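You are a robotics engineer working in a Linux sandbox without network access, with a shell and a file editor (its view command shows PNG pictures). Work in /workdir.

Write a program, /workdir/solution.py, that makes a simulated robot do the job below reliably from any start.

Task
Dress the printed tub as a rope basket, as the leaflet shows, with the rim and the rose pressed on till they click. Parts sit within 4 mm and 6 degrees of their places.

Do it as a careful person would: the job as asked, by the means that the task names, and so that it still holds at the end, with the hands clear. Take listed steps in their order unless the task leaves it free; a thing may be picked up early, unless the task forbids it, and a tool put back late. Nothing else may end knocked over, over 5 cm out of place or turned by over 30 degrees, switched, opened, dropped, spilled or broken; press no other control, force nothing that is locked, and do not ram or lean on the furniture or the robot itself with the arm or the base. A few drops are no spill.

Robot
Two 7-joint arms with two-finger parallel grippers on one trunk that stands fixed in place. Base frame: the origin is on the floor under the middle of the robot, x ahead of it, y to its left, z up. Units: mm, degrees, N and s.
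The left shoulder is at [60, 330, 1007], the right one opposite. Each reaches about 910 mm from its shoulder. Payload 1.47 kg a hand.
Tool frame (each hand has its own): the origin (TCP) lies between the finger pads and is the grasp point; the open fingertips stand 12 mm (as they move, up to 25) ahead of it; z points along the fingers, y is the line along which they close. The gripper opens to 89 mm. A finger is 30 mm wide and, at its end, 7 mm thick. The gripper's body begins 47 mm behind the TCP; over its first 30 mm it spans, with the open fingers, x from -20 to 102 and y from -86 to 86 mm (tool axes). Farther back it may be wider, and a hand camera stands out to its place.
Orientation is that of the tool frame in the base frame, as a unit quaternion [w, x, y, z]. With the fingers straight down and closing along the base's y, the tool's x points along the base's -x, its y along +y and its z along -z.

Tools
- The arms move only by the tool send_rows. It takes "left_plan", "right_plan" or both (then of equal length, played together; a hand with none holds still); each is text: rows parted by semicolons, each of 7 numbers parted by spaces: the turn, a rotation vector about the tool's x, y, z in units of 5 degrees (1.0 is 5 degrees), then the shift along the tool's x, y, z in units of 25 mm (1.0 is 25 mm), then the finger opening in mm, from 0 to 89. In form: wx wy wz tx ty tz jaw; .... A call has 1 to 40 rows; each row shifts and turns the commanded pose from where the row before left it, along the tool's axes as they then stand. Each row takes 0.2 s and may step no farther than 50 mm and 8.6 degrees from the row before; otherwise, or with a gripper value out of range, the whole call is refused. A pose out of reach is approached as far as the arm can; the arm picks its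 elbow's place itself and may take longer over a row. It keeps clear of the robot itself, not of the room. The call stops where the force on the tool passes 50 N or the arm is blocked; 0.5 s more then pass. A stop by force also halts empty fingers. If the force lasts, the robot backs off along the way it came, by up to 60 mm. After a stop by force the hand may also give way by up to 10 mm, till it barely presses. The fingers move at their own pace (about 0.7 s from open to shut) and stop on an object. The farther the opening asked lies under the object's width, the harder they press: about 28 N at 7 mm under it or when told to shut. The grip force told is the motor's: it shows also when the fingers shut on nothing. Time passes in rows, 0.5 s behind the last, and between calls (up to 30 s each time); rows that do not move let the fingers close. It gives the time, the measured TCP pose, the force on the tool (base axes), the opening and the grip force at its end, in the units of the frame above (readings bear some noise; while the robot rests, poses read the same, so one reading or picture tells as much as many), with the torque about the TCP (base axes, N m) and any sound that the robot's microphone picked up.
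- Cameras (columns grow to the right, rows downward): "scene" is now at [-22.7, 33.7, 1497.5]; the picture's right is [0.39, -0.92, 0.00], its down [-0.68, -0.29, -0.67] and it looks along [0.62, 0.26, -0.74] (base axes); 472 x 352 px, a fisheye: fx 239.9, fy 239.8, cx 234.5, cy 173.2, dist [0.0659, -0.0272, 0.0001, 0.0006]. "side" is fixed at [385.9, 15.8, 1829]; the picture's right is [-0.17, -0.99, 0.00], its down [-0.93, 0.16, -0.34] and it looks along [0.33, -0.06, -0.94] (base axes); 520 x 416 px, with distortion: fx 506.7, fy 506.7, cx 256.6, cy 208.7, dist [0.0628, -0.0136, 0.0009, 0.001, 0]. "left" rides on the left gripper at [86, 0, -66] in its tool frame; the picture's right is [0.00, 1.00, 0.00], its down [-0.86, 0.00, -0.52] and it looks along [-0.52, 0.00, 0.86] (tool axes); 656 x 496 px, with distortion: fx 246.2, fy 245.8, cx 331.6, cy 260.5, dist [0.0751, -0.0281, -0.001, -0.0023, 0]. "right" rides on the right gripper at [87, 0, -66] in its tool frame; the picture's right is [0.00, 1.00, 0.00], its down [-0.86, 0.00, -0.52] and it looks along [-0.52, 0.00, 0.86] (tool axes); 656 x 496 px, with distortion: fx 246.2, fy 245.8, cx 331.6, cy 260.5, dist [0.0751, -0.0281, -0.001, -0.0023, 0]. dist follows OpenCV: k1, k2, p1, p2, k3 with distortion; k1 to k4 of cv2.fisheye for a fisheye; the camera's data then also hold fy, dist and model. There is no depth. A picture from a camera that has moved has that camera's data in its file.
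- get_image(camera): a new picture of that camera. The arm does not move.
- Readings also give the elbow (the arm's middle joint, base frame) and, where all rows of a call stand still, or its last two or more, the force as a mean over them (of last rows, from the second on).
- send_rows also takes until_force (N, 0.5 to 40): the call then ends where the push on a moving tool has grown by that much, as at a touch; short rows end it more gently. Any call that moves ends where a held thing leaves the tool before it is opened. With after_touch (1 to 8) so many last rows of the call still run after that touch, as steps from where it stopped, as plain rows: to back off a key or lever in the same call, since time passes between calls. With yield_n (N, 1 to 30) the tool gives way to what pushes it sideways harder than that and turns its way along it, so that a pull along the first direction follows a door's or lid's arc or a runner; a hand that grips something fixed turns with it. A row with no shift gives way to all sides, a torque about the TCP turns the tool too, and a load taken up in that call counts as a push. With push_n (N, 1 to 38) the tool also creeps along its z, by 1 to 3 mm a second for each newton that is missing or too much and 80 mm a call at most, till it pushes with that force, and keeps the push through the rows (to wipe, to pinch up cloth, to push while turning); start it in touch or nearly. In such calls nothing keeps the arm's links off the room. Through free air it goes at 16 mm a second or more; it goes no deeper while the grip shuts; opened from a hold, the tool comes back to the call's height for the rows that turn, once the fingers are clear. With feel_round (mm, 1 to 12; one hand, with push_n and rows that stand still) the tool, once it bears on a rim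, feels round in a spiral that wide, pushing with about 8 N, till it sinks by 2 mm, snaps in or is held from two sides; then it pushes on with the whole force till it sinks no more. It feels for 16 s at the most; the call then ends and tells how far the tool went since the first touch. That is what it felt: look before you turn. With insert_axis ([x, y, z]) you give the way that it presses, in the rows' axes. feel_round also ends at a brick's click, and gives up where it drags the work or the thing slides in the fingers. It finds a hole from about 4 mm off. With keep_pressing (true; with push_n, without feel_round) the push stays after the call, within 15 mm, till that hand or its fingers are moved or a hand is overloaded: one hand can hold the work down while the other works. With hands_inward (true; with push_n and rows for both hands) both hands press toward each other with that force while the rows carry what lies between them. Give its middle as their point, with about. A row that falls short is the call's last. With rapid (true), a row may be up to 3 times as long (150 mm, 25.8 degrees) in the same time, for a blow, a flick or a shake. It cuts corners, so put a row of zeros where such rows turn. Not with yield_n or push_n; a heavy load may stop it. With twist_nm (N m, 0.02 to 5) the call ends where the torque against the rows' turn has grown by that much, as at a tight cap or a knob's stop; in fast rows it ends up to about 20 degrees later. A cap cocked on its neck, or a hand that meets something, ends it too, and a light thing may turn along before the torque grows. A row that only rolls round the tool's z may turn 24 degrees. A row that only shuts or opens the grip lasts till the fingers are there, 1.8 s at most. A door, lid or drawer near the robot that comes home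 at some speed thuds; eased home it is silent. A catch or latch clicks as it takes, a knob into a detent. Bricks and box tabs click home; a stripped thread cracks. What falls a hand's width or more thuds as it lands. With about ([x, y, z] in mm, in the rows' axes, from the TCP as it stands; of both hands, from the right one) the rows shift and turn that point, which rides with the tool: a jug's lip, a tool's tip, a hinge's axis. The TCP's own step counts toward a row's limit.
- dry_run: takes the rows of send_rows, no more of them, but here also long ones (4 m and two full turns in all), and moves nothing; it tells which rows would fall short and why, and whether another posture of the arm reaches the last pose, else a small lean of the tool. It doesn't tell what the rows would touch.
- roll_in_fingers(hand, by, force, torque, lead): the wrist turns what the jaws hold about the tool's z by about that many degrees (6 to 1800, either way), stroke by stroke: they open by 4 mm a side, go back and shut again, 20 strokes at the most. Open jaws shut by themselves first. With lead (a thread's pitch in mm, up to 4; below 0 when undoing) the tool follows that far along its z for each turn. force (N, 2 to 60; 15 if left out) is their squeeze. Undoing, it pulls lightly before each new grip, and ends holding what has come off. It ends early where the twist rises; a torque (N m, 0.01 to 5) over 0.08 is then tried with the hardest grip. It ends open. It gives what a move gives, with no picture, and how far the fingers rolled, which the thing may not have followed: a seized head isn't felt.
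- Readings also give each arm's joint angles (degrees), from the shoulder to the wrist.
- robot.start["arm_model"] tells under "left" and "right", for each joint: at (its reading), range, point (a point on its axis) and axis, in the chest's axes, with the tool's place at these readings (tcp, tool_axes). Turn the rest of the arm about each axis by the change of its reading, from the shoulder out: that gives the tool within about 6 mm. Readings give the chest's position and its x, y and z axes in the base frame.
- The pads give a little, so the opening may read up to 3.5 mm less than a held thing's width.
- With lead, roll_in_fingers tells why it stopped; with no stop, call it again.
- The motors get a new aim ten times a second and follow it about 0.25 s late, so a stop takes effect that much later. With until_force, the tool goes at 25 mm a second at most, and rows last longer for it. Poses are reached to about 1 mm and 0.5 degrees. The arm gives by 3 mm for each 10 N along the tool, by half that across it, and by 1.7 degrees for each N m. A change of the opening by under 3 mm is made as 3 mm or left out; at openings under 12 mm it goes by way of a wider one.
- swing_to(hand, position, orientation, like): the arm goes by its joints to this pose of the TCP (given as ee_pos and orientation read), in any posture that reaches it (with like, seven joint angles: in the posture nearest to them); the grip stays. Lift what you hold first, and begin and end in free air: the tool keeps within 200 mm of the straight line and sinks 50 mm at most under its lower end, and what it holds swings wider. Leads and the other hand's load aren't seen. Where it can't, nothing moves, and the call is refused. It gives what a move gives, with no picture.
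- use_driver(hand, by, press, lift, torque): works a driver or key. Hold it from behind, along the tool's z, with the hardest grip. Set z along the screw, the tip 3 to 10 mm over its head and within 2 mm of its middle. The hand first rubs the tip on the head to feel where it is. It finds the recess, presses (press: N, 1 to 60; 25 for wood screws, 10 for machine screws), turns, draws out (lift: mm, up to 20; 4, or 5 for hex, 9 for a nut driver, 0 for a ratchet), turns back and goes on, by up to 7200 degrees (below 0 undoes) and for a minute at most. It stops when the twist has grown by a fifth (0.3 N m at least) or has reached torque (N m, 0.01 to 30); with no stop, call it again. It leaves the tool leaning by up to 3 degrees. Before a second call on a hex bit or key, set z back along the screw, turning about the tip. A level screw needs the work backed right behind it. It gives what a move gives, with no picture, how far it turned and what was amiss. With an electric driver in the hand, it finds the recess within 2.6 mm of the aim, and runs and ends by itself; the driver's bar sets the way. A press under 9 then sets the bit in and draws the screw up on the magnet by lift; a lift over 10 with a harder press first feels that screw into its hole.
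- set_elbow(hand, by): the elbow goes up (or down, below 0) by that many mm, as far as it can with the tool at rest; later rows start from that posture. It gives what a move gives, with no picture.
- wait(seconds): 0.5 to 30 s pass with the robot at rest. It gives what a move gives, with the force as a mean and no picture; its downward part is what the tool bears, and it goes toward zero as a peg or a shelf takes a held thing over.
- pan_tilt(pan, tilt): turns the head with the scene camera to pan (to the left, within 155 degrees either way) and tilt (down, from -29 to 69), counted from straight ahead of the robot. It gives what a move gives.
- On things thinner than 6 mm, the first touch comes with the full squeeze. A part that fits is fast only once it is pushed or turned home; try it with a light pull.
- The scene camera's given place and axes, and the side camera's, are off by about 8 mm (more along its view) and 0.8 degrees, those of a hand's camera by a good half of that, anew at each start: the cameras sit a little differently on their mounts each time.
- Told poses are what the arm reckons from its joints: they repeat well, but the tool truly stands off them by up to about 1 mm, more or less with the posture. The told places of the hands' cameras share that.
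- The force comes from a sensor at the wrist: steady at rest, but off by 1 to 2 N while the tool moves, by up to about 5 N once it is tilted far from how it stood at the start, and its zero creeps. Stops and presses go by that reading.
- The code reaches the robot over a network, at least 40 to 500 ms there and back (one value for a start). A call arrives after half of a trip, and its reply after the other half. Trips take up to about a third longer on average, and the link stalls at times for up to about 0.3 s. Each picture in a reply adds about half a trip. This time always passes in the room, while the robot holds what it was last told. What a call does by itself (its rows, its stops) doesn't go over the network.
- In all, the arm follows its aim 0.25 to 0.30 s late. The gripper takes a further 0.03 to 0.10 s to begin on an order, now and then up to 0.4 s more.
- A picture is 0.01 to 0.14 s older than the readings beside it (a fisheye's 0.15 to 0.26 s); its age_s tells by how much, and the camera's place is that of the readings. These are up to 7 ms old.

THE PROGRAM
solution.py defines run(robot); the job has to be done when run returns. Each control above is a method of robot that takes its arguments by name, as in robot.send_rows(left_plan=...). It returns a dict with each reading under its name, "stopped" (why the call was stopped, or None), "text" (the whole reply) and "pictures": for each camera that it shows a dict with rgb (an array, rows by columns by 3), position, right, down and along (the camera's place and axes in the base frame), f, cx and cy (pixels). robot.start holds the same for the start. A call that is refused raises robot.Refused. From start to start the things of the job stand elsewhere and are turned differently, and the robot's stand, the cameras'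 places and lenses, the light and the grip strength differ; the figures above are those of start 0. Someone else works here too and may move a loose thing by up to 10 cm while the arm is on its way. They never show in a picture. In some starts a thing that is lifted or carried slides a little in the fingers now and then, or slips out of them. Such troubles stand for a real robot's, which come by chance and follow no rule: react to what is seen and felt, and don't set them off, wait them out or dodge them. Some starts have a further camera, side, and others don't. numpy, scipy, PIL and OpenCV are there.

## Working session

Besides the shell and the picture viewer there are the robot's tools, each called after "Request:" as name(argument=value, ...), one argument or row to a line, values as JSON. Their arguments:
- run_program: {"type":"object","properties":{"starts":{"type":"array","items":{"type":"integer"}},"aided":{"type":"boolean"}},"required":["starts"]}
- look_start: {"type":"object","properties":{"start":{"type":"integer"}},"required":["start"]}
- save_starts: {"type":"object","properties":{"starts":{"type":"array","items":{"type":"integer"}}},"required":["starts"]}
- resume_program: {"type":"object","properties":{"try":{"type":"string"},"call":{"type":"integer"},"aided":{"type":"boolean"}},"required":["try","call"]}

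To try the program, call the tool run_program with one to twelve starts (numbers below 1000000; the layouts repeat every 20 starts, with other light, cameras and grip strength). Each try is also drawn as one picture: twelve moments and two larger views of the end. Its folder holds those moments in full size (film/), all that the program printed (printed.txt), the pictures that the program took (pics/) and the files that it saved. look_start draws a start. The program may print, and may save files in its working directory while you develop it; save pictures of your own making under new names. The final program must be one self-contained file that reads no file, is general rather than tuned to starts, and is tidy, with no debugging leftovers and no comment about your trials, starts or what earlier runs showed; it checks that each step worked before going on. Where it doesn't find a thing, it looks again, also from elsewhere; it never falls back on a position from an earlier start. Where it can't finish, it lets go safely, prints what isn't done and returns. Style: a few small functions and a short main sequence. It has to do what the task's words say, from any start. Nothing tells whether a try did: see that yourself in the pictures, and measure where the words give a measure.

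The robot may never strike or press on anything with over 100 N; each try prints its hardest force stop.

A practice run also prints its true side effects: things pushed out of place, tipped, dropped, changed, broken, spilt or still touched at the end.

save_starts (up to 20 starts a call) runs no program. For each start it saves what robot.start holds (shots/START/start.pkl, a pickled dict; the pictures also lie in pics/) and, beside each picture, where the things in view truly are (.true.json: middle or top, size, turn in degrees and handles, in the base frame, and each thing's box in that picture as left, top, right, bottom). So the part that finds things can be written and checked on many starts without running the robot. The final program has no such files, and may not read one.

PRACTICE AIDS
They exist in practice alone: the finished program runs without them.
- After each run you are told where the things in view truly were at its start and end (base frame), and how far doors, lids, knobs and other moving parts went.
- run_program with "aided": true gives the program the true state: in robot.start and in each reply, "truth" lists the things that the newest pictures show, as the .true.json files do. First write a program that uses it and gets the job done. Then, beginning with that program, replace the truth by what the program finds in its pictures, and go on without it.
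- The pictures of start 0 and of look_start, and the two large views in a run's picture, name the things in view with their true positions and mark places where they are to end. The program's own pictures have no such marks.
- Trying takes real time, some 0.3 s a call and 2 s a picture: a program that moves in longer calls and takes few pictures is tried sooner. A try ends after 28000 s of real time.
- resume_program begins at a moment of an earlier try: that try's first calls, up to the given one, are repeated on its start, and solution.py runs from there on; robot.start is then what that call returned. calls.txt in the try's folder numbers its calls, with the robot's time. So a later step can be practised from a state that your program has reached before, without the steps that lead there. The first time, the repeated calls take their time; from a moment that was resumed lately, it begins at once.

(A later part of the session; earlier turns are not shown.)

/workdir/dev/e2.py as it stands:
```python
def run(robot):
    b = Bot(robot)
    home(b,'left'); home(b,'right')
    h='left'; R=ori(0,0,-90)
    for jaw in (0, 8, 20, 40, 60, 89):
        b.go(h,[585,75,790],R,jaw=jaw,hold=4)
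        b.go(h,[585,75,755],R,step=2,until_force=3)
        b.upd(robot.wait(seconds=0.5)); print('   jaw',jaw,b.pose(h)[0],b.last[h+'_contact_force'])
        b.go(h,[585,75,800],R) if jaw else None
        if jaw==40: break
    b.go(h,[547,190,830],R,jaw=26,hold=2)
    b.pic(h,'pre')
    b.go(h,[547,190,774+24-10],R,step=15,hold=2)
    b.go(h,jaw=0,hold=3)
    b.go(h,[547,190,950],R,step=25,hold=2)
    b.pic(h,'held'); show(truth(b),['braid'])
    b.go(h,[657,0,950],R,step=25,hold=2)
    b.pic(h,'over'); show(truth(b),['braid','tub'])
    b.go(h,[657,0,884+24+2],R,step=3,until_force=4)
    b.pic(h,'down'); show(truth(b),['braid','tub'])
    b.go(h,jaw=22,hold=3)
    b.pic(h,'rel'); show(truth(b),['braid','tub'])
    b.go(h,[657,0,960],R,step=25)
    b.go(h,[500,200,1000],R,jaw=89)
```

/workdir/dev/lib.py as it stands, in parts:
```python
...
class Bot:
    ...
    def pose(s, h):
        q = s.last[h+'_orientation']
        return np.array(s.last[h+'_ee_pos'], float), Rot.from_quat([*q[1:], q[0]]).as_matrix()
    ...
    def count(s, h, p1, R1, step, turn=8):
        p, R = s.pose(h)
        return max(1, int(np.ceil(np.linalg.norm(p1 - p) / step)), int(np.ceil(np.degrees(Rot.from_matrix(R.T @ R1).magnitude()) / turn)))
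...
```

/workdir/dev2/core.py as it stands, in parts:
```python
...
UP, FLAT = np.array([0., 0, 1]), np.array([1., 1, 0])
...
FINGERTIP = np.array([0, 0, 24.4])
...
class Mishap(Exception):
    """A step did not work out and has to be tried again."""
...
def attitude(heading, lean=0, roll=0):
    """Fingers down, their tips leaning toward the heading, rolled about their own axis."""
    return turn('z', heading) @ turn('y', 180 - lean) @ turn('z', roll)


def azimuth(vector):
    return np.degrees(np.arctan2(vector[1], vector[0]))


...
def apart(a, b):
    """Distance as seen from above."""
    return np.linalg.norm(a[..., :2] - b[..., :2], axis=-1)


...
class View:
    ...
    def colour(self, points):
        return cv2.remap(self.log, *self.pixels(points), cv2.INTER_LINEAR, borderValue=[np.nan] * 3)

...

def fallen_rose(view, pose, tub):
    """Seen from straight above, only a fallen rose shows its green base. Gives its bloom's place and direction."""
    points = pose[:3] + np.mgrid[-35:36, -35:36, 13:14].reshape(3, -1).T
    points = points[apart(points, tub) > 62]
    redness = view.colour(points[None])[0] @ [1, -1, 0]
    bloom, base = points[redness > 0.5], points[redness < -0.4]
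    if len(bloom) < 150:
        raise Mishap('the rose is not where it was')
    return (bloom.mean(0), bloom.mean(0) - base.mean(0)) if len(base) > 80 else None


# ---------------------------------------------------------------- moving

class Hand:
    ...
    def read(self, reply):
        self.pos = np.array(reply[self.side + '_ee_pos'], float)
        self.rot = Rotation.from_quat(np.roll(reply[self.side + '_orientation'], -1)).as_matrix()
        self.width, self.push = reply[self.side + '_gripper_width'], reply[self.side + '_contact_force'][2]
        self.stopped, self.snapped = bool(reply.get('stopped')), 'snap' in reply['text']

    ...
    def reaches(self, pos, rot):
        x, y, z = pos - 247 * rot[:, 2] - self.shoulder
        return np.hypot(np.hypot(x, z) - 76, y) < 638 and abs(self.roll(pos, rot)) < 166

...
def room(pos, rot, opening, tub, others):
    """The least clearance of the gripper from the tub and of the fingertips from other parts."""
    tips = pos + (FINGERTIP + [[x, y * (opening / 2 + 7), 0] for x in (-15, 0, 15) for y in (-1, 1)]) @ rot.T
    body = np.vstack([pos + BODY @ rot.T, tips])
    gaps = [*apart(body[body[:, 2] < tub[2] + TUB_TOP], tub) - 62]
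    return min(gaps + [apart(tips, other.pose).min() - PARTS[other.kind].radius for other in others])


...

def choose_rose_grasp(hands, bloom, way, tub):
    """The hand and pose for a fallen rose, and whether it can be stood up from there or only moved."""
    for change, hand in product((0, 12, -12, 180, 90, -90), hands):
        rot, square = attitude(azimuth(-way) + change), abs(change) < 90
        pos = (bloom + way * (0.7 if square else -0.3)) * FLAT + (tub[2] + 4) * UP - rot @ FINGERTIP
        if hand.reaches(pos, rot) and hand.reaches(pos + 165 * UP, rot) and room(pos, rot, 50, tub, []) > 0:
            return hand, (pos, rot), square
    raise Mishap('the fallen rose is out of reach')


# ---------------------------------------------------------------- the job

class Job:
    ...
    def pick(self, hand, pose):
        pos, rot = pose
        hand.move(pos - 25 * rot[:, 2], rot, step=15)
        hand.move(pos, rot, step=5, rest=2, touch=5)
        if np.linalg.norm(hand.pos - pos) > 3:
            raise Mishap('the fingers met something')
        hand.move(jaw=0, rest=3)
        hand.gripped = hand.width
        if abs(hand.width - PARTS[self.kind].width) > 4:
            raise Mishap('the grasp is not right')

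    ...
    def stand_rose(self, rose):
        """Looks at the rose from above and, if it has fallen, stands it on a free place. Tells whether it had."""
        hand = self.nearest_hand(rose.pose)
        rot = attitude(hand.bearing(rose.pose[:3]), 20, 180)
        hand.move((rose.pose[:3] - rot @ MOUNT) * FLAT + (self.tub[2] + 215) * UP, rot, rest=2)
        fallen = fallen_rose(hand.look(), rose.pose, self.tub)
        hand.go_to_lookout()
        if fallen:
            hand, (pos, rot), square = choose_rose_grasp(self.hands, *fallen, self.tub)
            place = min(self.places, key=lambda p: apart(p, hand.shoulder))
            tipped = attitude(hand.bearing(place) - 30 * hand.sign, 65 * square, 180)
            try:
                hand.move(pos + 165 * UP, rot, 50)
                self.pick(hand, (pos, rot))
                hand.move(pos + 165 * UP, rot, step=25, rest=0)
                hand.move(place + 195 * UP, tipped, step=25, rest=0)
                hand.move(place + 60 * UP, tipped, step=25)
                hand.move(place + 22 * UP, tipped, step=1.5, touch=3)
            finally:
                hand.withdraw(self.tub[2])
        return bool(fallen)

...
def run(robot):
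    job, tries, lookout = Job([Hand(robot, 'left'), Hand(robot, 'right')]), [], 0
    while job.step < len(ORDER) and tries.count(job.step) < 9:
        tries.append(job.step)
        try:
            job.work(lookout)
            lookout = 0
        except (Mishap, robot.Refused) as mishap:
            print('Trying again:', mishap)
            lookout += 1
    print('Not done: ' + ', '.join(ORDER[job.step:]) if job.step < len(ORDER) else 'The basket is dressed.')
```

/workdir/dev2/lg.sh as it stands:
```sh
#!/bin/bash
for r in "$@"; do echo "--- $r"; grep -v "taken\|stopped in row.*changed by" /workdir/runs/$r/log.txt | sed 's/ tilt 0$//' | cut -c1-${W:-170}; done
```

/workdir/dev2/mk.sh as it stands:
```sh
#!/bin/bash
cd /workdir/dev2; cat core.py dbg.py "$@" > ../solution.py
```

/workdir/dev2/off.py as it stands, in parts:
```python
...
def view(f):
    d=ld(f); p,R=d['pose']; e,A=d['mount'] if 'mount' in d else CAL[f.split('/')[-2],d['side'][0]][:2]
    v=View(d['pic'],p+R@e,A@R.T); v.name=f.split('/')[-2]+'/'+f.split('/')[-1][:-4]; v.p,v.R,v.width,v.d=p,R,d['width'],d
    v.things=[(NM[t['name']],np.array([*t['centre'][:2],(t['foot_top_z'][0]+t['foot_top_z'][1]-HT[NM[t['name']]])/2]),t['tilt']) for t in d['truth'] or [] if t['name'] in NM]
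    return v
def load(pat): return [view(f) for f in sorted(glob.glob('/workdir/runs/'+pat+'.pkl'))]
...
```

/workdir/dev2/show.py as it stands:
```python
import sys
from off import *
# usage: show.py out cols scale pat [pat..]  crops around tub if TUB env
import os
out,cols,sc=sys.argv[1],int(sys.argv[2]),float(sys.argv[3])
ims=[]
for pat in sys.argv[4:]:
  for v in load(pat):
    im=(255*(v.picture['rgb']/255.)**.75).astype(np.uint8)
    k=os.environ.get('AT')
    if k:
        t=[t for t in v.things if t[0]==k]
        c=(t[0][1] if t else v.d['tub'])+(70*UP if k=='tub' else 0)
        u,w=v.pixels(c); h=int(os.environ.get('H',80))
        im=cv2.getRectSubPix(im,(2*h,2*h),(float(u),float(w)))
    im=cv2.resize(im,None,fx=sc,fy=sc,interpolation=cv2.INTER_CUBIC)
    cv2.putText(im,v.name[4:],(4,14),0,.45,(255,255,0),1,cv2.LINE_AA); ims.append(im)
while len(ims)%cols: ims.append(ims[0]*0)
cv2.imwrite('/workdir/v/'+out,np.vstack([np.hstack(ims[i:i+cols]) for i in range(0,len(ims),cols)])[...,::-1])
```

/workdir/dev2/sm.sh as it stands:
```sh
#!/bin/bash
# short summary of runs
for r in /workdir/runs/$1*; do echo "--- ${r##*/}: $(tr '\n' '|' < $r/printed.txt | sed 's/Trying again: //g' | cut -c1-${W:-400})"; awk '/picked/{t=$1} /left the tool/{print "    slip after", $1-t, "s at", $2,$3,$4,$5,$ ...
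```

Request:
run_program(
  starts=[33,40,41,43,44,45,46,47,48,49],
  aided=true,
)

```text
start 33: the program ran to its end; ended at 600 s after 233 calls; force stops 0; side effects: none; picture: runs/033_start33/film.png
truly, at the start (base frame, mm): printed tub middle [712.0, 0.0, 816.0], turned -90.0 degrees; braid hoop middle [602.0, 190.0, 761.0], turned -90.0 degrees; braid hoop middle [752.0, -190.0, 761.0], turned -90.0 degrees; plait hoop middle [602.0, 340.0, 755.0], turned -90.0 degrees; pearl hoop middle [752.0, -340.0, 756.0], turned -90.0 degrees; plait hoop middle [602.0, -340.0, 755.0], turned -90.0 degrees; braid hoop middle [752.0, 190.0, 761.0], turned -90.0 degrees; coiled tub lid middle [602.0, -190.0, 765.0], turned -90.0 degrees; satin rim middle [752.0, 340.0, 757.0], turned -90.0 degrees; rose knob middle [587.0, -20.0, 762.0], turned -90.0 degrees
truly, at the end (base frame, mm): printed tub middle [713.0, 0.0, 816.0], turned -90.0 degrees; braid hoop middle [713.0, -1.0, 794.0], turned -89.0 degrees; braid hoop middle [712.0, 0.0, 857.0], turned -88.0 degrees; plait hoop middle [713.0, -1.0, 813.0], turned -89.0 degrees; pearl hoop middle [713.0, 0.0, 826.0], turned -88.0 degrees; plait hoop middle [712.0, 0.0, 839.0], turned -90.0 degrees; braid hoop middle [712.0, 1.0, 769.0], turned -91.0 degrees; coiled tub lid middle [713.0, 1.0, 896.0], turned -90.0 degrees; satin rim middle [713.0, 0.0, 879.0], turned -90.0 degrees; rose knob middle [713.0, 1.0, 919.0], turned -91.0 degrees; leaflet middle [960.0, -240.0, 873.0], turned -90.0 degrees; grey work board middle [677.0, 0.0, 744.0], turned -90.0 degrees
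Trying again: a braid hoop was neither loose nor in its place
The basket is dressed.

start 40: the program ran to its end; ended at 513 s after 216 calls; force stops 0; side effects: none; picture: runs/033_start40/film.png
truly, at the start (base frame, mm): printed tub middle [712.0, 0.0, 816.0], turned -90.0 degrees; braid hoop middle [602.0, 190.0, 761.0], turned -90.0 degrees; braid hoop middle [752.0, -190.0, 761.0], turned -90.0 degrees; plait hoop middle [602.0, 340.0, 755.0], turned -90.0 degrees; pearl hoop middle [752.0, -340.0, 756.0], turned -90.0 degrees; plait hoop middle [602.0, -340.0, 755.0], turned -90.0 degrees; braid hoop middle [752.0, 190.0, 761.0], turned -90.0 degrees; coiled tub lid middle [602.0, -190.0, 765.0], turned -90.0 degrees; satin rim middle [752.0, 340.0, 757.0], turned -90.0 degrees; rose knob middle [587.0, -20.0, 762.0], turned -90.0 degrees
truly, at the end (base frame, mm): printed tub middle [714.0, 1.0, 816.0], turned -90.0 degrees; braid hoop middle [713.0, 2.0, 857.0], turned -91.0 degrees; braid hoop middle [713.0, 1.0, 769.0], turned -90.0 degrees; plait hoop middle [713.0, 2.0, 839.0], turned -90.0 degrees; pearl hoop middle [714.0, 2.0, 826.0], turned -90.0 degrees; plait hoop middle [713.0, 1.0, 813.0], turned -90.0 degrees; braid hoop middle [713.0, 1.0, 794.0], turned -90.0 degrees; coiled tub lid middle [713.0, 2.0, 896.0], turned -90.0 degrees; satin rim middle [714.0, 1.0, 879.0], turned -89.0 degrees; rose knob middle [713.0, 2.0, 919.0], turned -90.0 degrees; grey work board middle [677.0, 0.0, 744.0], turned -90.0 degrees; leaflet middle [992.0, -237.0, 873.0], turned -88.0 degrees
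The basket is dressed.

start 41: the program ran to its end; ended at 638 s after 263 calls; force stops 0; side effects: none; picture: runs/033_start41/film.png
truly, at the start (base frame, mm): printed tub middle [712.0, 0.0, 816.0], turned -90.0 degrees; braid hoop middle [602.0, 190.0, 761.0], turned -90.0 degrees; braid hoop middle [752.0, -190.0, 761.0], turned -90.0 degrees; plait hoop middle [602.0, 340.0, 755.0], turned -90.0 degrees; pearl hoop middle [752.0, -340.0, 756.0], turned -90.0 degrees; plait hoop middle [602.0, -340.0, 755.0], turned -90.0 degrees; braid hoop middle [752.0, 190.0, 761.0], turned -90.0 degrees; coiled tub lid middle [602.0, -190.0, 765.0], turned -90.0 degrees; satin rim middle [752.0, 340.0, 757.0], turned -90.0 degrees; rose knob middle [587.0, -20.0, 762.0], turned -90.0 degrees; grey work board middle [677.0, 0.0, 744.0], turned -90.0 degrees
truly, at the end (base frame, mm): printed tub middle [714.0, 1.0, 816.0], turned -90.0 degrees; braid hoop middle [715.0, 1.0, 794.0], turned -93.0 degrees; braid hoop middle [716.0, 0.0, 769.0], turned -89.0 degrees; plait hoop middle [713.0, 1.0, 839.0], turned -91.0 degrees; pearl hoop middle [714.0, 0.0, 826.0], turned -88.0 degrees; plait hoop middle [713.0, 1.0, 813.0], turned -90.0 degrees; braid hoop middle [713.0, 1.0, 857.0], turned -91.0 degrees; coiled tub lid middle [714.0, 1.0, 896.0], turned -90.0 degrees; satin rim middle [714.0, 1.0, 879.0], turned -90.0 degrees; rose knob middle [632.0, 20.0, 763.0], turned 71.0 degrees; leaflet middle [973.0, -237.0, 873.0], turned -89.0 degrees; grey work board middle [677.0, 0.0, 744.0], turned -90.0 degrees; napkin middle [876.0, 562.0, 758.0], its own corners [[880.0, 675.0, 741.0], [917.0, 583.0, 741.0], [835.0, 468.0, 741.0],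 [790.0, 622.0, 741.0]], 33% lying open
Trying again: the fingers are empty
Trying again: the fallen rose is out of reach
Trying again: the fallen rose is out of reach
Trying again: the fallen rose is out of reach
Trying again: the fallen rose is out of reach
Trying again: the fallen rose is out of reach
Trying again: the fallen rose is out of reach
Trying again: the fallen rose is out of reach
Trying again: the fallen rose is out of reach
Trying again: no rose is in sight and reach
Not done: rose

start 43: the program ran to its end; ended at 505 s after 250 calls; force stops 0; side effects: none; picture: runs/033_start43/film.png
truly, at the start (base frame, mm): printed tub middle [712.0, 0.0, 816.0], turned -90.0 degrees; braid hoop middle [602.0, 190.0, 761.0], turned -90.0 degrees; braid hoop middle [752.0, -190.0, 761.0], turned -90.0 degrees; plait hoop middle [602.0, 340.0, 755.0], turned -90.0 degrees; pearl hoop middle [752.0, -340.0, 756.0], turned -90.0 degrees; plait hoop middle [602.0, -340.0, 755.0], turned -90.0 degrees; braid hoop middle [752.0, 190.0, 761.0], turned -90.0 degrees; coiled tub lid middle [602.0, -190.0, 765.0], turned -90.0 degrees; satin rim middle [752.0, 340.0, 757.0], turned -90.0 degrees; rose knob middle [587.0, -20.0, 762.0], turned -90.0 degrees
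truly, at the end (base frame, mm): printed tub middle [714.0, -1.0, 816.0], turned -90.0 degrees; braid hoop middle [714.0, -1.0, 794.0], turned -94.0 degrees; braid hoop middle [714.0, -2.0, 857.0], turned -87.0 degrees; plait hoop middle [713.0, 0.0, 813.0], turned -90.0 degrees; pearl hoop middle [715.0, 0.0, 826.0], turned -88.0 degrees; plait hoop middle [713.0, -1.0, 839.0], turned -87.0 degrees; braid hoop middle [713.0, -1.0, 769.0], turned -90.0 degrees; coiled tub lid middle [713.0, 0.0, 896.0], turned -90.0 degrees; satin rim middle [714.0, -1.0, 879.0], turned -94.0 degrees; rose knob middle [713.0, 0.0, 919.0], turned -90.0 degrees; grey work board middle [677.0, 0.0, 744.0], turned -90.0 degrees; leaflet middle [979.0, -238.0, 873.0], turned -89.0 degrees
Trying again: the fingers are empty
Trying again: the fingers are empty
The basket is dressed.

start 44: the program ran to its end; ended at 529 s after 218 calls; force stops 0; side effects: none; picture: runs/033_start44/film.png
truly, at the start (base frame, mm): printed tub middle [712.0, 0.0, 816.0], turned -90.0 degrees; braid hoop middle [602.0, 190.0, 761.0], turned -90.0 degrees; braid hoop middle [752.0, -190.0, 761.0], turned -90.0 degrees; plait hoop middle [602.0, 340.0, 755.0], turned -90.0 degrees; pearl hoop middle [752.0, -340.0, 756.0], turned -90.0 degrees; plait hoop middle [602.0, -340.0, 755.0], turned -90.0 degrees; braid hoop middle [752.0, 190.0, 761.0], turned -90.0 degrees; coiled tub lid middle [602.0, -190.0, 765.0], turned -90.0 degrees; satin rim middle [752.0, 340.0, 757.0], turned -90.0 degrees; rose knob middle [587.0, -20.0, 762.0], turned -90.0 degrees; grey work board middle [677.0, 0.0, 744.0], turned -90.0 degrees
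truly, at the end (base frame, mm): printed tub middle [712.0, -3.0, 816.0], turned -90.0 degrees; braid hoop middle [711.0, -2.0, 857.0], turned -91.0 degrees; braid hoop middle [713.0, -2.0, 769.0], turned -91.0 degrees; plait hoop middle [711.0, -2.0, 839.0], turned -92.0 degrees; pearl hoop middle [714.0, -3.0, 826.0], turned -90.0 degrees; plait hoop middle [713.0, -2.0, 813.0], turned -91.0 degrees; braid hoop middle [713.0, -2.0, 794.0], turned -91.0 degrees; coiled tub lid middle [712.0, -2.0, 896.0], turned -90.0 degrees; satin rim middle [712.0, -3.0, 879.0], turned -93.0 degrees; rose knob middle [712.0, -2.0, 919.0], turned -90.0 degrees; grey work board middle [677.0, 0.0, 744.0], turned -90.0 degrees; leaflet middle [993.0, -236.0, 873.0], turned -85.0 degrees
The basket is dressed.

start 45: the program ran to its end; ended at 466 s after 217 calls; force stops 0; side effects: none; picture: runs/033_start45/film.png
truly, at the start (base frame, mm): printed tub middle [712.0, 0.0, 816.0], turned -90.0 degrees; braid hoop middle [602.0, 190.0, 761.0], turned -90.0 degrees; braid hoop middle [752.0, -190.0, 761.0], turned -90.0 degrees; plait hoop middle [602.0, 340.0, 755.0], turned -90.0 degrees; pearl hoop middle [752.0, -340.0, 756.0], turned -90.0 degrees; plait hoop middle [602.0, -340.0, 755.0], turned -90.0 degrees; braid hoop middle [752.0, 190.0, 761.0], turned -90.0 degrees; coiled tub lid middle [602.0, -190.0, 765.0], turned -90.0 degrees; satin rim middle [752.0, 340.0, 757.0], turned -90.0 degrees; rose knob middle [587.0, -20.0, 762.0], turned -90.0 degrees
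truly, at the end (base frame, mm): printed tub middle [713.0, 2.0, 816.0], turned -90.0 degrees; braid hoop middle [712.0, 1.0, 794.0], turned -91.0 degrees; braid hoop middle [714.0, 2.0, 769.0], turned -92.0 degrees; plait hoop middle [712.0, 0.0, 839.0], turned -91.0 degrees; pearl hoop middle [712.0, 2.0, 826.0], turned -88.0 degrees; plait hoop middle [712.0, 1.0, 813.0], turned -89.0 degrees; braid hoop middle [712.0, 2.0, 857.0], turned -90.0 degrees; coiled tub lid middle [712.0, 2.0, 896.0], turned -90.0 degrees; satin rim middle [713.0, 2.0, 879.0], turned -91.0 degrees; rose knob middle [712.0, 2.0, 919.0], turned -90.0 degrees; grey work board middle [677.0, 0.0, 744.0], turned -90.0 degrees; leaflet middle [997.0, -238.0, 873.0], turned -93.0 degrees
The basket is dressed.

start 46: the program ran to its end; ended at 501 s after 223 calls; force stops 0; side effects: none; picture: runs/033_start46/film.png
truly, at the start (base frame, mm): printed tub middle [712.0, 0.0, 816.0], turned -90.0 degrees; braid hoop middle [602.0, 190.0, 761.0], turned -90.0 degrees; braid hoop middle [752.0, -190.0, 761.0], turned -90.0 degrees; plait hoop middle [602.0, 340.0, 755.0], turned -90.0 degrees; pearl hoop middle [752.0, -340.0, 756.0], turned -90.0 degrees; plait hoop middle [602.0, -340.0, 755.0], turned -90.0 degrees; braid hoop middle [752.0, 190.0, 761.0], turned -90.0 degrees; coiled tub lid middle [602.0, -190.0, 765.0], turned -90.0 degrees; satin rim middle [752.0, 340.0, 757.0], turned -90.0 degrees; rose knob middle [587.0, -20.0, 762.0], turned -90.0 degrees; grey work board middle [677.0, 0.0, 744.0], turned -90.0 degrees
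truly, at the end (base frame, mm): printed tub middle [713.0, 0.0, 816.0], turned -90.0 degrees; braid hoop middle [713.0, 2.0, 857.0], turned -91.0 degrees; braid hoop middle [713.0, 2.0, 769.0], turned -85.0 degrees; plait hoop middle [713.0, -1.0, 813.0], turned -90.0 degrees; pearl hoop middle [713.0, -1.0, 826.0], turned -90.0 degrees; plait hoop middle [712.0, -1.0, 839.0], turned -89.0 degrees; braid hoop middle [713.0, -1.0, 794.0], turned -91.0 degrees; coiled tub lid middle [712.0, 1.0, 896.0], turned -90.0 degrees; satin rim middle [713.0, 0.0, 879.0], turned -94.0 degrees; rose knob middle [712.0, 1.0, 919.0], turned -90.0 degrees; grey work board middle [677.0, 0.0, 744.0], turned -90.0 degrees; leaflet middle [982.0, -236.0, 873.0], turned -89.0 degrees
Trying again: the fingers are empty
Trying again: the plait is not where it was
The basket is dressed.

start 47: the program ran to its end; ended at 434 s after 217 calls; force stops 0; side effects: none; picture: runs/033_start47/film.png
truly, at the start (base frame, mm): printed tub middle [712.0, 0.0, 816.0], turned -90.0 degrees; braid hoop middle [602.0, 190.0, 761.0], turned -90.0 degrees; braid hoop middle [752.0, -190.0, 761.0], turned -90.0 degrees; plait hoop middle [602.0, 340.0, 755.0], turned -90.0 degrees; pearl hoop middle [752.0, -340.0, 756.0], turned -90.0 degrees; plait hoop middle [602.0, -340.0, 755.0], turned -90.0 degrees; braid hoop middle [752.0, 190.0, 761.0], turned -90.0 degrees; coiled tub lid middle [602.0, -190.0, 765.0], turned -90.0 degrees; satin rim middle [752.0, 340.0, 757.0], turned -90.0 degrees; rose knob middle [587.0, -20.0, 762.0], turned -90.0 degrees; grey work board middle [677.0, 0.0, 744.0], turned -90.0 degrees
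truly, at the end (base frame, mm): printed tub middle [713.0, 0.0, 816.0], turned -90.0 degrees; braid hoop middle [713.0, 0.0, 794.0], turned -93.0 degrees; braid hoop middle [713.0, 1.0, 769.0], turned -87.0 degrees; plait hoop middle [711.0, 1.0, 813.0], turned -91.0 degrees; pearl hoop middle [714.0, 0.0, 826.0], turned -87.0 degrees; plait hoop middle [712.0, -1.0, 839.0], turned -89.0 degrees; braid hoop middle [712.0, 2.0, 857.0], turned -91.0 degrees; coiled tub lid middle [712.0, 1.0, 896.0], turned -90.0 degrees; satin rim middle [713.0, 0.0, 879.0], turned -90.0 degrees; rose knob middle [712.0, 1.0, 919.0], turned -90.0 degrees; grey work board middle [677.0, 0.0, 744.0], turned -90.0 degrees; leaflet middle [971.0, -237.0, 873.0], turned -91.0 degrees
The basket is dressed.

start 48: the program ran to its end; ended at 476 s after 226 calls; force stops 0; side effects: none; picture: runs/033_start48/film.png
truly, at the start (base frame, mm): printed tub middle [712.0, 0.0, 816.0], turned -90.0 degrees; braid hoop middle [602.0, 190.0, 761.0], turned -90.0 degrees; braid hoop middle [752.0, -190.0, 761.0], turned -90.0 degrees; plait hoop middle [602.0, 340.0, 755.0], turned -90.0 degrees; pearl hoop middle [752.0, -340.0, 756.0], turned -90.0 degrees; plait hoop middle [602.0, -340.0, 755.0], turned -90.0 degrees; braid hoop middle [752.0, 190.0, 761.0], turned -90.0 degrees; coiled tub lid middle [602.0, -190.0, 765.0], turned -90.0 degrees; satin rim middle [752.0, 340.0, 757.0], turned -90.0 degrees; rose knob middle [587.0, -20.0, 762.0], turned -90.0 degrees
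truly, at the end (base frame, mm): printed tub middle [714.0, 0.0, 816.0], turned -90.0 degrees; braid hoop middle [714.0, 1.0, 794.0], turned -89.0 degrees; braid hoop middle [714.0, 2.0, 769.0], turned -90.0 degrees; plait hoop middle [714.0, 1.0, 813.0], turned -89.0 degrees; pearl hoop middle [714.0, 2.0, 826.0], turned -90.0 degrees; plait hoop middle [713.0, 0.0, 839.0], turned -89.0 degrees; braid hoop middle [715.0, 2.0, 857.0], turned -90.0 degrees; coiled tub lid middle [713.0, 1.0, 896.0], turned -88.0 degrees; satin rim middle [714.0, 0.0, 879.0], turned -91.0 degrees; rose knob middle [713.0, 1.0, 919.0], turned -90.0 degrees; leaflet middle [960.0, -240.0, 873.0], turned -90.0 degrees; grey work board middle [677.0, 0.0, 744.0], turned -90.0 degrees
Trying again: the braid is not where it was
The basket is dressed.

start 49: the program ran to its end; ended at 516 s after 249 calls; force stops 0; side effects: none; picture: runs/033_start49/film.png
truly, at the start (base frame, mm): printed tub middle [712.0, 0.0, 816.0], turned -90.0 degrees; braid hoop middle [602.0, 190.0, 761.0], turned -90.0 degrees; braid hoop middle [752.0, -190.0, 761.0], turned -90.0 degrees; plait hoop middle [602.0, 340.0, 755.0], turned -90.0 degrees; pearl hoop middle [752.0, -340.0, 756.0], turned -90.0 degrees; plait hoop middle [602.0, -340.0, 755.0], turned -90.0 degrees; braid hoop middle [752.0, 190.0, 761.0], turned -90.0 degrees; coiled tub lid middle [602.0, -190.0, 765.0], turned -90.0 degrees; satin rim middle [752.0, 340.0, 757.0], turned -90.0 degrees; rose knob middle [587.0, -20.0, 762.0], turned -90.0 degrees; grey work board middle [677.0, 0.0, 744.0], turned -90.0 degrees
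truly, at the end (base frame, mm): printed tub middle [715.0, 1.0, 816.0], turned -90.0 degrees; braid hoop middle [714.0, 1.0, 769.0], turned -90.0 degrees; braid hoop middle [715.0, 0.0, 857.0], turned -89.0 degrees; plait hoop middle [714.0, 0.0, 839.0], turned -90.0 degrees; pearl hoop middle [716.0, 2.0, 826.0], turned -85.0 degrees; plait hoop middle [716.0, 0.0, 813.0], turned -86.0 degrees; braid hoop middle [715.0, 0.0, 794.0], turned -89.0 degrees; coiled tub lid middle [716.0, 1.0, 896.0], turned -90.0 degrees; satin rim middle [715.0, 1.0, 879.0], turned -90.0 degrees; rose knob middle [716.0, 1.0, 919.0], turned -90.0 degrees; leaflet middle [960.0, -240.0, 873.0], turned -90.0 degrees; grey work board middle [677.0, 0.0, 744.0], turned -90.0 degrees
Trying again: a braid hoop was neither loose nor in its place
Trying again: the fingers are empty
The basket is dressed.
```

```bash
cd /workdir/dev2 && W=230 ./sm.sh 033 | grep -v "^---"; W=200 ./lg.sh 033_start41 | grep -A22 "left the tool"; ls /workdir/runs/033_start41/*rose* | head -12 | xargs -n1 basename | tr '\n' ' '; grep -n "" /workdir/runs/033_start41/calls.txt | sed -n 205,222p | cut -c1-120
```

```text
    slip after 7 s at right [676.2 -3.3 962.4] F rose
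    slip after 6 s at left [684.6 175.3 937. ] rim
    slip after 7 s at right [665.4 -20.1 946.9] F braid
    slip after 3 s at right [ 696.6 -180.3 895.4] braid
504      right [676.2  -3.3 962.4] F -0.7 w 0.0 ['heard: thud', 'stopped in row 5 (right hand): the held thing left the tool; the commanded '] 
515    put_on MISHAP the fingers are empty
519 == step 8 rose in place False [  3.3 -27.3   0. ] 0.12
519    tub #45 [715.7   0.5 748.6] 0.50 err [ 1.7 -0.5 -0.4]
519    survey #45 rose [641.6  -0.5 748.6   0.    0. ] 0.32
526    fallen (array([636.1,  10. , 761.6]), array([  5.2, -14.8,  -0. ]))
530    choose_rose_grasp MISHAP the fallen rose is out of reach
530    stand_rose MISHAP the fallen rose is out of reach
534 == step 8 rose in place False [-32.3  70.4   0. ] 0.08
534    tub #48 [713.9   0.6 748.6] 0.55 err [-0.1 -0.4 -0.4]
534    survey #48 rose [633.6   1.7 748.6   0.    0. ] 0.31
541    fallen (array([635. ,   9. , 761.6]), array([  4.4, -15.2,  -0. ]))
545    choose_rose_grasp MISHAP the fallen rose is out of reach
545    stand_rose MISHAP the fallen rose is out of reach
549 == step 8 rose in place False [ -2.  113.5   0. ] 0.14
549    tub #51 [715.5   0.1 748.6] 0.49 err [ 1.5 -0.9 -0.4]
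549    survey #51 rose [639.   -3.6 748.6   0.    0. ] 0.32
556    fallen (array([635.8,   9.9, 761.6]), array([  4.5, -13.6,  -0. ]))
560    choose_rose_grasp MISHAP the fallen rose is out of reach
560    stand_rose MISHAP the fallen rose is out of reach
564 == step 8 rose in place False [ -4.9 -29.9   0. ] 0.12
564    tub #54 [714.8   0.5 748.6] 0.49 err [ 0.8 -0.5 -0.4]
564    survey #54 rose [636.   -1.3 748.6   0.    0. ] 0.32
042_r_rose.pkl 043_r_rose.pkl 044_l_rose.pkl 045_r_rose.pkl 046_r_rose.pkl 047_l_rose.pkl 048_r_rose.pkl 049_l_rose.pkl 050_l_rose.pkl 051_r_rose.pkl 052_r_rose.pkl 053_l_rose.pkl 205:205 518.8 s send_rows
206:206 519.2 s get_image
207:207 519.9 s get_image
208:208 525.8 s send_rows
209:209 526.5 s get_image
210:210 529.6 s send_rows
211:211 532.1 s send_rows
212:212 534.3 s send_rows
213:213 534.7 s get_image
214:214 535.3 s get_image
215:215 541.1 s send_rows
216:216 541.5 s get_image
217:217 544.6 s send_rows
218:218 546.6 s send_rows
219:219 549.1 s send_rows
220:220 549.6 s get_image
221:221 550.2 s get_image
222:222 556.3 s send_rows
```

```bash
cd /workdir/dev2 && AT=rose H=110 python show.py a.png 4 1.5 '033_start41/04[4-9]*' '033_start41/05[02]*'; cat x1.py e2.py mkstate.py; ls /workdir/dev/ 2>/dev/null | head -60
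```

```text
def load_state(robot):
    import glob
    st=STATES[min(STATES,key=lambda k:abs(STATES[k]['t']-robot.start['time']))]
    hands=[Hand(robot,'left'),Hand(robot,'right')]
    for h in hands:
        h.mount=tuple(np.array(a) for a in st[h.side]); h.jaw=0 if h.width<40 else 89
    job=Job(hands); job.tub=np.array(st['tub']); job.step=st['step']; job.places=[np.array([602,y,job.tub[2]]) for y in (340,-340,190,-190)]; job.snapped={'rim'} if job.step>6 else set()
    return hands,job
def tr(k):
    t=[t for t in G['truth'] if t[0]==k]; return (t[0][1],t[0][2]) if t else None

def run(robot):
    hands,job=load_state(robot); tries,lookout=[],0
    prelude(robot,hands,job)
    while job.step < min(len(ORDER),UPTO) and tries.count(job.step) < 6:
        tries.append(job.step)
        try:
            job.work(lookout); lookout = 0
        except (Mishap, robot.Refused) as mishap:
            P('Trying again:', mishap); lookout += 1
    print('step',job.step)
UPTO=9
def prelude(*a): pass
UPTO=3
# mkstate.py run:call:pic ...
import sys,glob,pickle
S={}
for a in sys.argv[1:]:
    run,call,n=a.split(':'); D='/workdir/runs/'+run
    t=float([l for l in open(D+'/calls.txt') if l.split()[0]==call][0].split()[1])
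    d=pickle.load(open(glob.glob(D+'/%03d_*.pkl'%int(n))[0],'rb')); s=dict(t=t,tub=d['tub'].tolist(),step=d['step'])
    for side in ('left','right'):
        m=pickle.load(open(sorted(glob.glob(D+'/*_%s_braid.pkl'%side[0]))[0],'rb'))['mount']; s[side]=[x.tolist() for x in m]
    S[a]=s
open('/workdir/dev2/states.py','w').write('\nSTATES=%r\n'%S)
calib.py
cam.py
data.py
e1.py
e10.py
e2.py
e3.py
e4.py
e5.py
e6.py
e7.py
e8.py
e9.py
f2.py
f3.py
fing.py
fit0.py
fit1.py
kin.py
lib.py
lib2.py
mont.py
s1.py
s10.py
s11.py
s2.py
s3.py
s4.py
s5.py
s6.py
s7.py
s8.py
s9.py
t1.py
v1.py
vis.py
zoom.py
```

View /workdir/v/a.png

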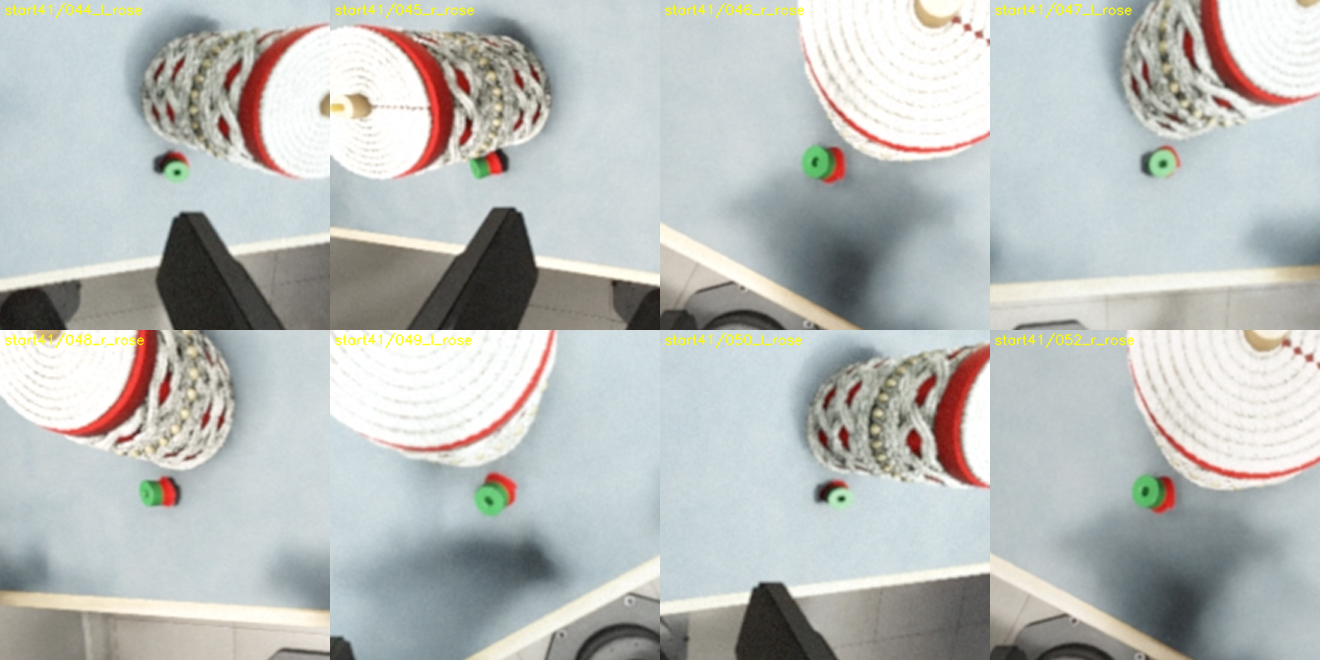

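```bash
cd /workdir/dev2 && python - <<'E'
s=open('core.py').read()
def rep(a,b,n=1):
    global s
    assert s.count(a)==n,(a,s.count(a))
    s=s.replace(a,b)
a=s.index('def fallen_rose'); b=s.index('# ---------------------------------------------------------------- moving')
s=s[:a]+'''def fallen_rose(view, pose, tub):
    """Seen from straight above, only a fallen rose shows its green base. Gives its middle and the base's direction."""
    points = pose[:3] + np.mgrid[-40:41, -40:41, 15:16].reshape(3, -1).T
    points = points[apart(points, tub) > 62]
    redness = view.colour(points[None])[0] @ [1, -1, 0]
    bloom, base = points[redness > 0.5], points[redness < -0.4]
    if len(bloom) < 60:
        raise Mishap('the rose is not where it was')
    return (np.vstack([bloom, base]).mean(0), azimuth(base.mean(0) - bloom.mean(0))) if len(base) > 80 else None


'''+s[b:]
a=s.index('def choose_rose_grasp'); b=s.index('# ---------------------------------------------------------------- the job')
s=s[:a]+'''def choose_rose_grasp(hands, middle, heading, tub):
    """The hand and pose for a fallen rose, and the lean that stands it up; 0 where it can only be moved from there."""
    options = []
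    for hand, change, lean in product(hands, range(-180, 180, 12), (15, 30, 0, -15, -30, -45, -60)):
        rot, square = attitude(heading + change, lean), abs(change) <= 12 and lean >= 0
        tips = (middle + 9 * rot[:, 2] + 9 * square * rot[:, 0]) * FLAT + (tub[2] + 4 + 15 * abs(rot[2, 0])) * UP
        pos = tips - rot @ FINGERTIP
        clearance = room(pos, rot, 50, tub, [])
        if hand.reaches(pos, rot) and hand.reaches(pos + 165 * UP, rot) and clearance > 0:
            cost = (abs(change) if square else 200 + abs(lean)) + 5 * max(0, 8 - clearance)
            options.append((cost, hand, (pos, rot), (65 - lean) * square))
    if not options:
        raise Mishap('the fallen rose is out of reach')
    return min(options, key=lambda option: option[0])[1:]


'''+s[b:]
rep('hand, (pos, rot), square = choose_rose_grasp','hand, (pos, rot), lean = choose_rose_grasp')
rep('hand.sign, 65 * square, 180)','hand.sign, lean, 180)')
rep("PARTS[self.kind].width) > 4:","PARTS[self.kind].width) > 4.5:")
rep('tries.count(job.step) < 9','tries.count(job.step) < 12')
open('core.py','w').write(s)
E
cat > t17.py <<'E'
from off import *
class R:
    start={s+k:v for s in('left','right') for k,v in (('_ee_pos',[0,0,0]),('_orientation',[1,0,0,0]),('_gripper_width',0),('_contact_force',[0,0,0]))}; start['text']=''
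hands=[Hand(R,'left'),Hand(R,'right')]; tub=np.array([712.,0,749])
for y in range(300,-1,-25):
    row=''
    for x in range(520,841,20):
        m=np.array([x,y,764.])
        if apart(m,tub)<73: row+='  #  '; continue
        r=[]
        for h in (0,90,180,270):
            try: r.append('S' if choose_rose_grasp(hands,m,h+5,tub)[2] else 'm')
            except Mishap: r.append('.')
        row+=''.join(r)+' '
    print('%4d'%y,row)
E
time python t17.py; grep -n "" /workdir/runs/033_start41/calls.txt | sed -n 186,207p | cut -c1-120 | tr '\n' ';'; cat states.py | cut -c1-200
```

```text
 300 SSSS SSSS SSSS SSSS SSSS SSSS SSSS SSSS SSSS SSSS SSSS SSSS SmmS SmmS Smmm Smmm Smmm 
 275 SSSS SSSS SSSS SSSS SSSS SSSS SSSS SSSS SSSS SSSS SSSS SSmS SmmS SmmS Smmm Smmm Smmm 
 250 SSSS SSSS SSSS SSSS SSSS SSSS SSSS SSSS SSSS SSSS SSSS SSmS SmmS SmmS Smmm Smmm Smmm 
 225 SSSS SSSS SSSS SSSS SSSS SSSS SSSS SSSS SSSS SSSS SSSS SSmS SmmS SmmS Smmm Smmm Smmm 
 200 SSSS SSSS SSSS SSSS SSSS SSSS SSSS SSSS SSSS SSSS SSSS SmmS SmmS SmmS Smmm Smmm Smmm 
 175 SSSS SSSS SSSS SSSS SSSS SSSS SSSS SSSS SmSS SmSS SmSS SmmS SmmS SmmS Smmm Smmm Smmm 
 150 SSSS SSSS SSSS SSSS SmSS SmSS SmSS SmSS SmSS SmSS SmmS mmmS mmmS mmmS mmmm mmmm mmmm 
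 125 SSSS SSSS SSSS SmSS SmSS SmSS SmmS SmmS mmmS mmmS mmmS mmmS mmmS mmmS mmmm mmmm mmmm 
 100 SSSS SSSS SSmS SmmS SmmS SmmS SmmS SmmS SmmS mmmS mmmS mmmS mmmS mmmS mmmm mmmm mmmm 
  75 SSSS SSmS SSmS SmmS SmmS SmmS SmmS SmmS mmmS mmmS mmmS ...S m.m. .m.S .... .... mmmm 
  50 SSSS SSmS SSmS SmmS SmmS SmmS SmmS   #    #    #    #    #    #  .... .... .... .... 
  25 SSSS SSmS SSmS SmmS SmmS SmmS Smmm   #    #    #    #    #    #    #  .... .... .... 
   0 SSSS SSmS SSmS SmmS Smmm Smmm   #    #    #    #    #    #    #    #  .... .... .... 
186:186 470.8 s get_image;187:187 471.5 s get_image;188:188 477.4 s send_rows;189:189 477.9 s get_image;190:190 481.0 s send_rows;191:191 487.6 s send_rows;192:192 489.8 s send_rows;193:193 490.4 s get_image;194:194 492.5 s send_rows;195:195 495.1 s send_rows;196:196 497.3 s send_rows;197:197 498.7 s send_rows;198:198 500.0 s send_rows;199:199 502.2 s send_rows;200:200 504.4 s send_rows;201:201 506.2 s send_rows;202:202 507.6 s send_rows;203:203 514.7 s send_rows;204:204 516.7 s send_rows;205:205 518.8 s send_rows;206:206 519.2 s get_image;207:207 519.9 s get_image;
STATES={'023_start5:217:47': {'t': 422.8, 'tub': [714.7703111433697, -0.5972742858357886, 748.9370188658747], 'step': 8, 'left': [[82.44503620326881, 0.950833444875796, -52.02522563145748], [[-0.00096
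real	0m35.732s
user	0m35.701s
sys	0m0.111s
```

```bash
cd /workdir/dev2 && python - <<'E'
s=open('core.py').read()
s=s.replace("+ 5 * max(0, 8 - clearance)\n","+ 5 * max(0, 8 - clearance) + apart(pos, hand.shoulder) / 20\n")
assert s.count('165 * UP')==3
s=s.replace('pos + 165 * UP','pos + 175 * UP')
open('core.py','w').write(s)
x=open('x1.py').read().replace('< 6:','< 10:')
open('x1.py','w').write(x)
E
python mkstate.py 033_start41:205:45 023_start5:217:47 033_start41:185:41; ./mk.sh states.py x1.py; grep -c . states.py; python - <<'E'
import pickle,glob
for n in (39,40,41,42):
    f=glob.glob('/workdir/runs/033_start41/%03d_*.pkl'%n)[0]; d=pickle.load(open(f,'rb')); print(f,d['step'],d['pose'][0].round())
E
sed -n 180,186p /workdir/runs/033_start41/calls.txt
```

```text
1
/workdir/runs/033_start41/039_r_lid.pkl 7 [708.   2. 950.]
/workdir/runs/033_start41/040_l_lid.pkl 7 [ 600.  300. 1009.]
/workdir/runs/033_start41/041_r_lid.pkl 7 [ 600. -300. 1010.]
/workdir/runs/033_start41/042_r_rose.pkl 8 [539. -50. 962.]
180 455.1 s send_rows
181 458.9 s send_rows
182 460.2 s send_rows
183 462.0 s send_rows
184 463.4 s send_rows
185 470.4 s send_rows
186 470.8 s get_image
```

Request:
resume_program(
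  try="033_start41",
  call=205,
  aided=true,
)

```text
start 41: the program ran to its end; ended at 666 s after 63 calls; force stops 0; side effects: none; picture: runs/034_start41/film.png
truly, at the start (base frame, mm): printed tub middle [712.0, 0.0, 816.0], turned -90.0 degrees; braid hoop middle [602.0, 190.0, 761.0], turned -90.0 degrees; braid hoop middle [752.0, -190.0, 761.0], turned -90.0 degrees; plait hoop middle [602.0, 340.0, 755.0], turned -90.0 degrees; pearl hoop middle [752.0, -340.0, 756.0], turned -90.0 degrees; plait hoop middle [602.0, -340.0, 755.0], turned -90.0 degrees; braid hoop middle [752.0, 190.0, 761.0], turned -90.0 degrees; coiled tub lid middle [602.0, -190.0, 765.0], turned -90.0 degrees; satin rim middle [752.0, 340.0, 757.0], turned -90.0 degrees; rose knob middle [587.0, -20.0, 762.0], turned -90.0 degrees; grey work board middle [677.0, 0.0, 744.0], turned -90.0 degrees
truly, at the end (base frame, mm): printed tub middle [716.0, 0.0, 816.0], turned -90.0 degrees; braid hoop middle [717.0, 1.0, 794.0], turned -93.0 degrees; braid hoop middle [717.0, 0.0, 769.0], turned -89.0 degrees; plait hoop middle [715.0, 1.0, 839.0], turned -92.0 degrees; pearl hoop middle [715.0, 0.0, 826.0], turned -89.0 degrees; plait hoop middle [715.0, 1.0, 813.0], turned -91.0 degrees; braid hoop middle [715.0, 1.0, 857.0], turned -91.0 degrees; coiled tub lid middle [716.0, 2.0, 896.0], turned -91.0 degrees; satin rim middle [716.0, 0.0, 879.0], turned -91.0 degrees; rose knob middle [716.0, 2.0, 919.0], turned -53.0 degrees; leaflet middle [973.0, -237.0, 873.0], turned -89.0 degrees; grey work board middle [677.0, 0.0, 744.0], turned -90.0 degrees
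step 9
```

```bash
cd /workdir/dev2 && W=170 ./lg.sh 034_start41; AT=rose H=80 python show.py a.png 6 1.3 '034_start41/0*'
```

```text
--- 034_start41
519 == step 8 rose in place False [ 1.1 25.1  0. ] 0.09
519    tub #2 [715.7   1.3 748.6] 0.47 err [ 1.7  0.3 -0.4]
519    survey #2 rose [641.2   0.5 748.6   0.    0. ] 0.32
525    fallen (array([631.6,  18.5, 763.6]), np.float64(109.00942193085349))
528    rose grasp left [627.7  19.3 780.1] 0
544    picked 30.4 [-0.5 -0.5  0. ]
549      left [618.2 142.2 951.1] F 0.4 w 0.0 ['heard: thud', 'stopped in row 9 (left hand): the held thing left the tool; the commanded p'] 
557    stand_rose MISHAP the fingers are empty
557 Trying again: the fingers are empty
561 == step 8 rose in place False [  2.7 -28.    0. ] 0.12
561    tub #5 [716.7  -0.2 748.6] 0.52 err [ 1.7 -1.2 -0.4]
561    survey #5 rose [613.1 151.1 748.6   0.    0. ] 0.29
566    fallen (array([608.9, 160.7, 763.6]), np.float64(102.08452498711893))
570    rose grasp left [612.6 152.5 777. ] 65
581    picked 30.4 [ 0.3 -0.8  0.2]
603 == step 8 rose in place False [  1.8 -26.6   0. ] 0.11
603    tub #8 [716.7  -0.2 748.6] 0.52 err [ 1.7 -1.2 -0.4]
603    survey #8 rose [606.8 338.7 748.6   0.    0. ] 0.67
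608    fallen None
611    grasp [606.8 338.7] left 20
619    survey #10 rose [603.3 340.  748.6   0.    0. ] 0.60 err [-2.7  0.  -0.4]
626    picked 29.9 [ 0.6  0.3 -0.1]
636    tub #11 [714.7   1.4 748.6] 0.69 err [-0.3  0.4 -0.4]
636    held rose [ 1.3  0.2 -0.   0.   0. ] 0.77 err [-0.1 -0.1 -1.2] tilt 1
639    tub #12 [714.9   1.4 748.6] 0.67 err [-0.1  0.4 -0.4]
639    held rose [1.  0.1 0.  0.  0. ] 0.73 err [-0.3 -0.7 -0.9] tilt 1
652      left [707.7  -0.  933.4] F 15.8 w 29.9 ['heard: snap'] 
654    press True [708.    0.  934.2]
664 == step 8 rose in place True [0. 0. 0.] 0.53
```

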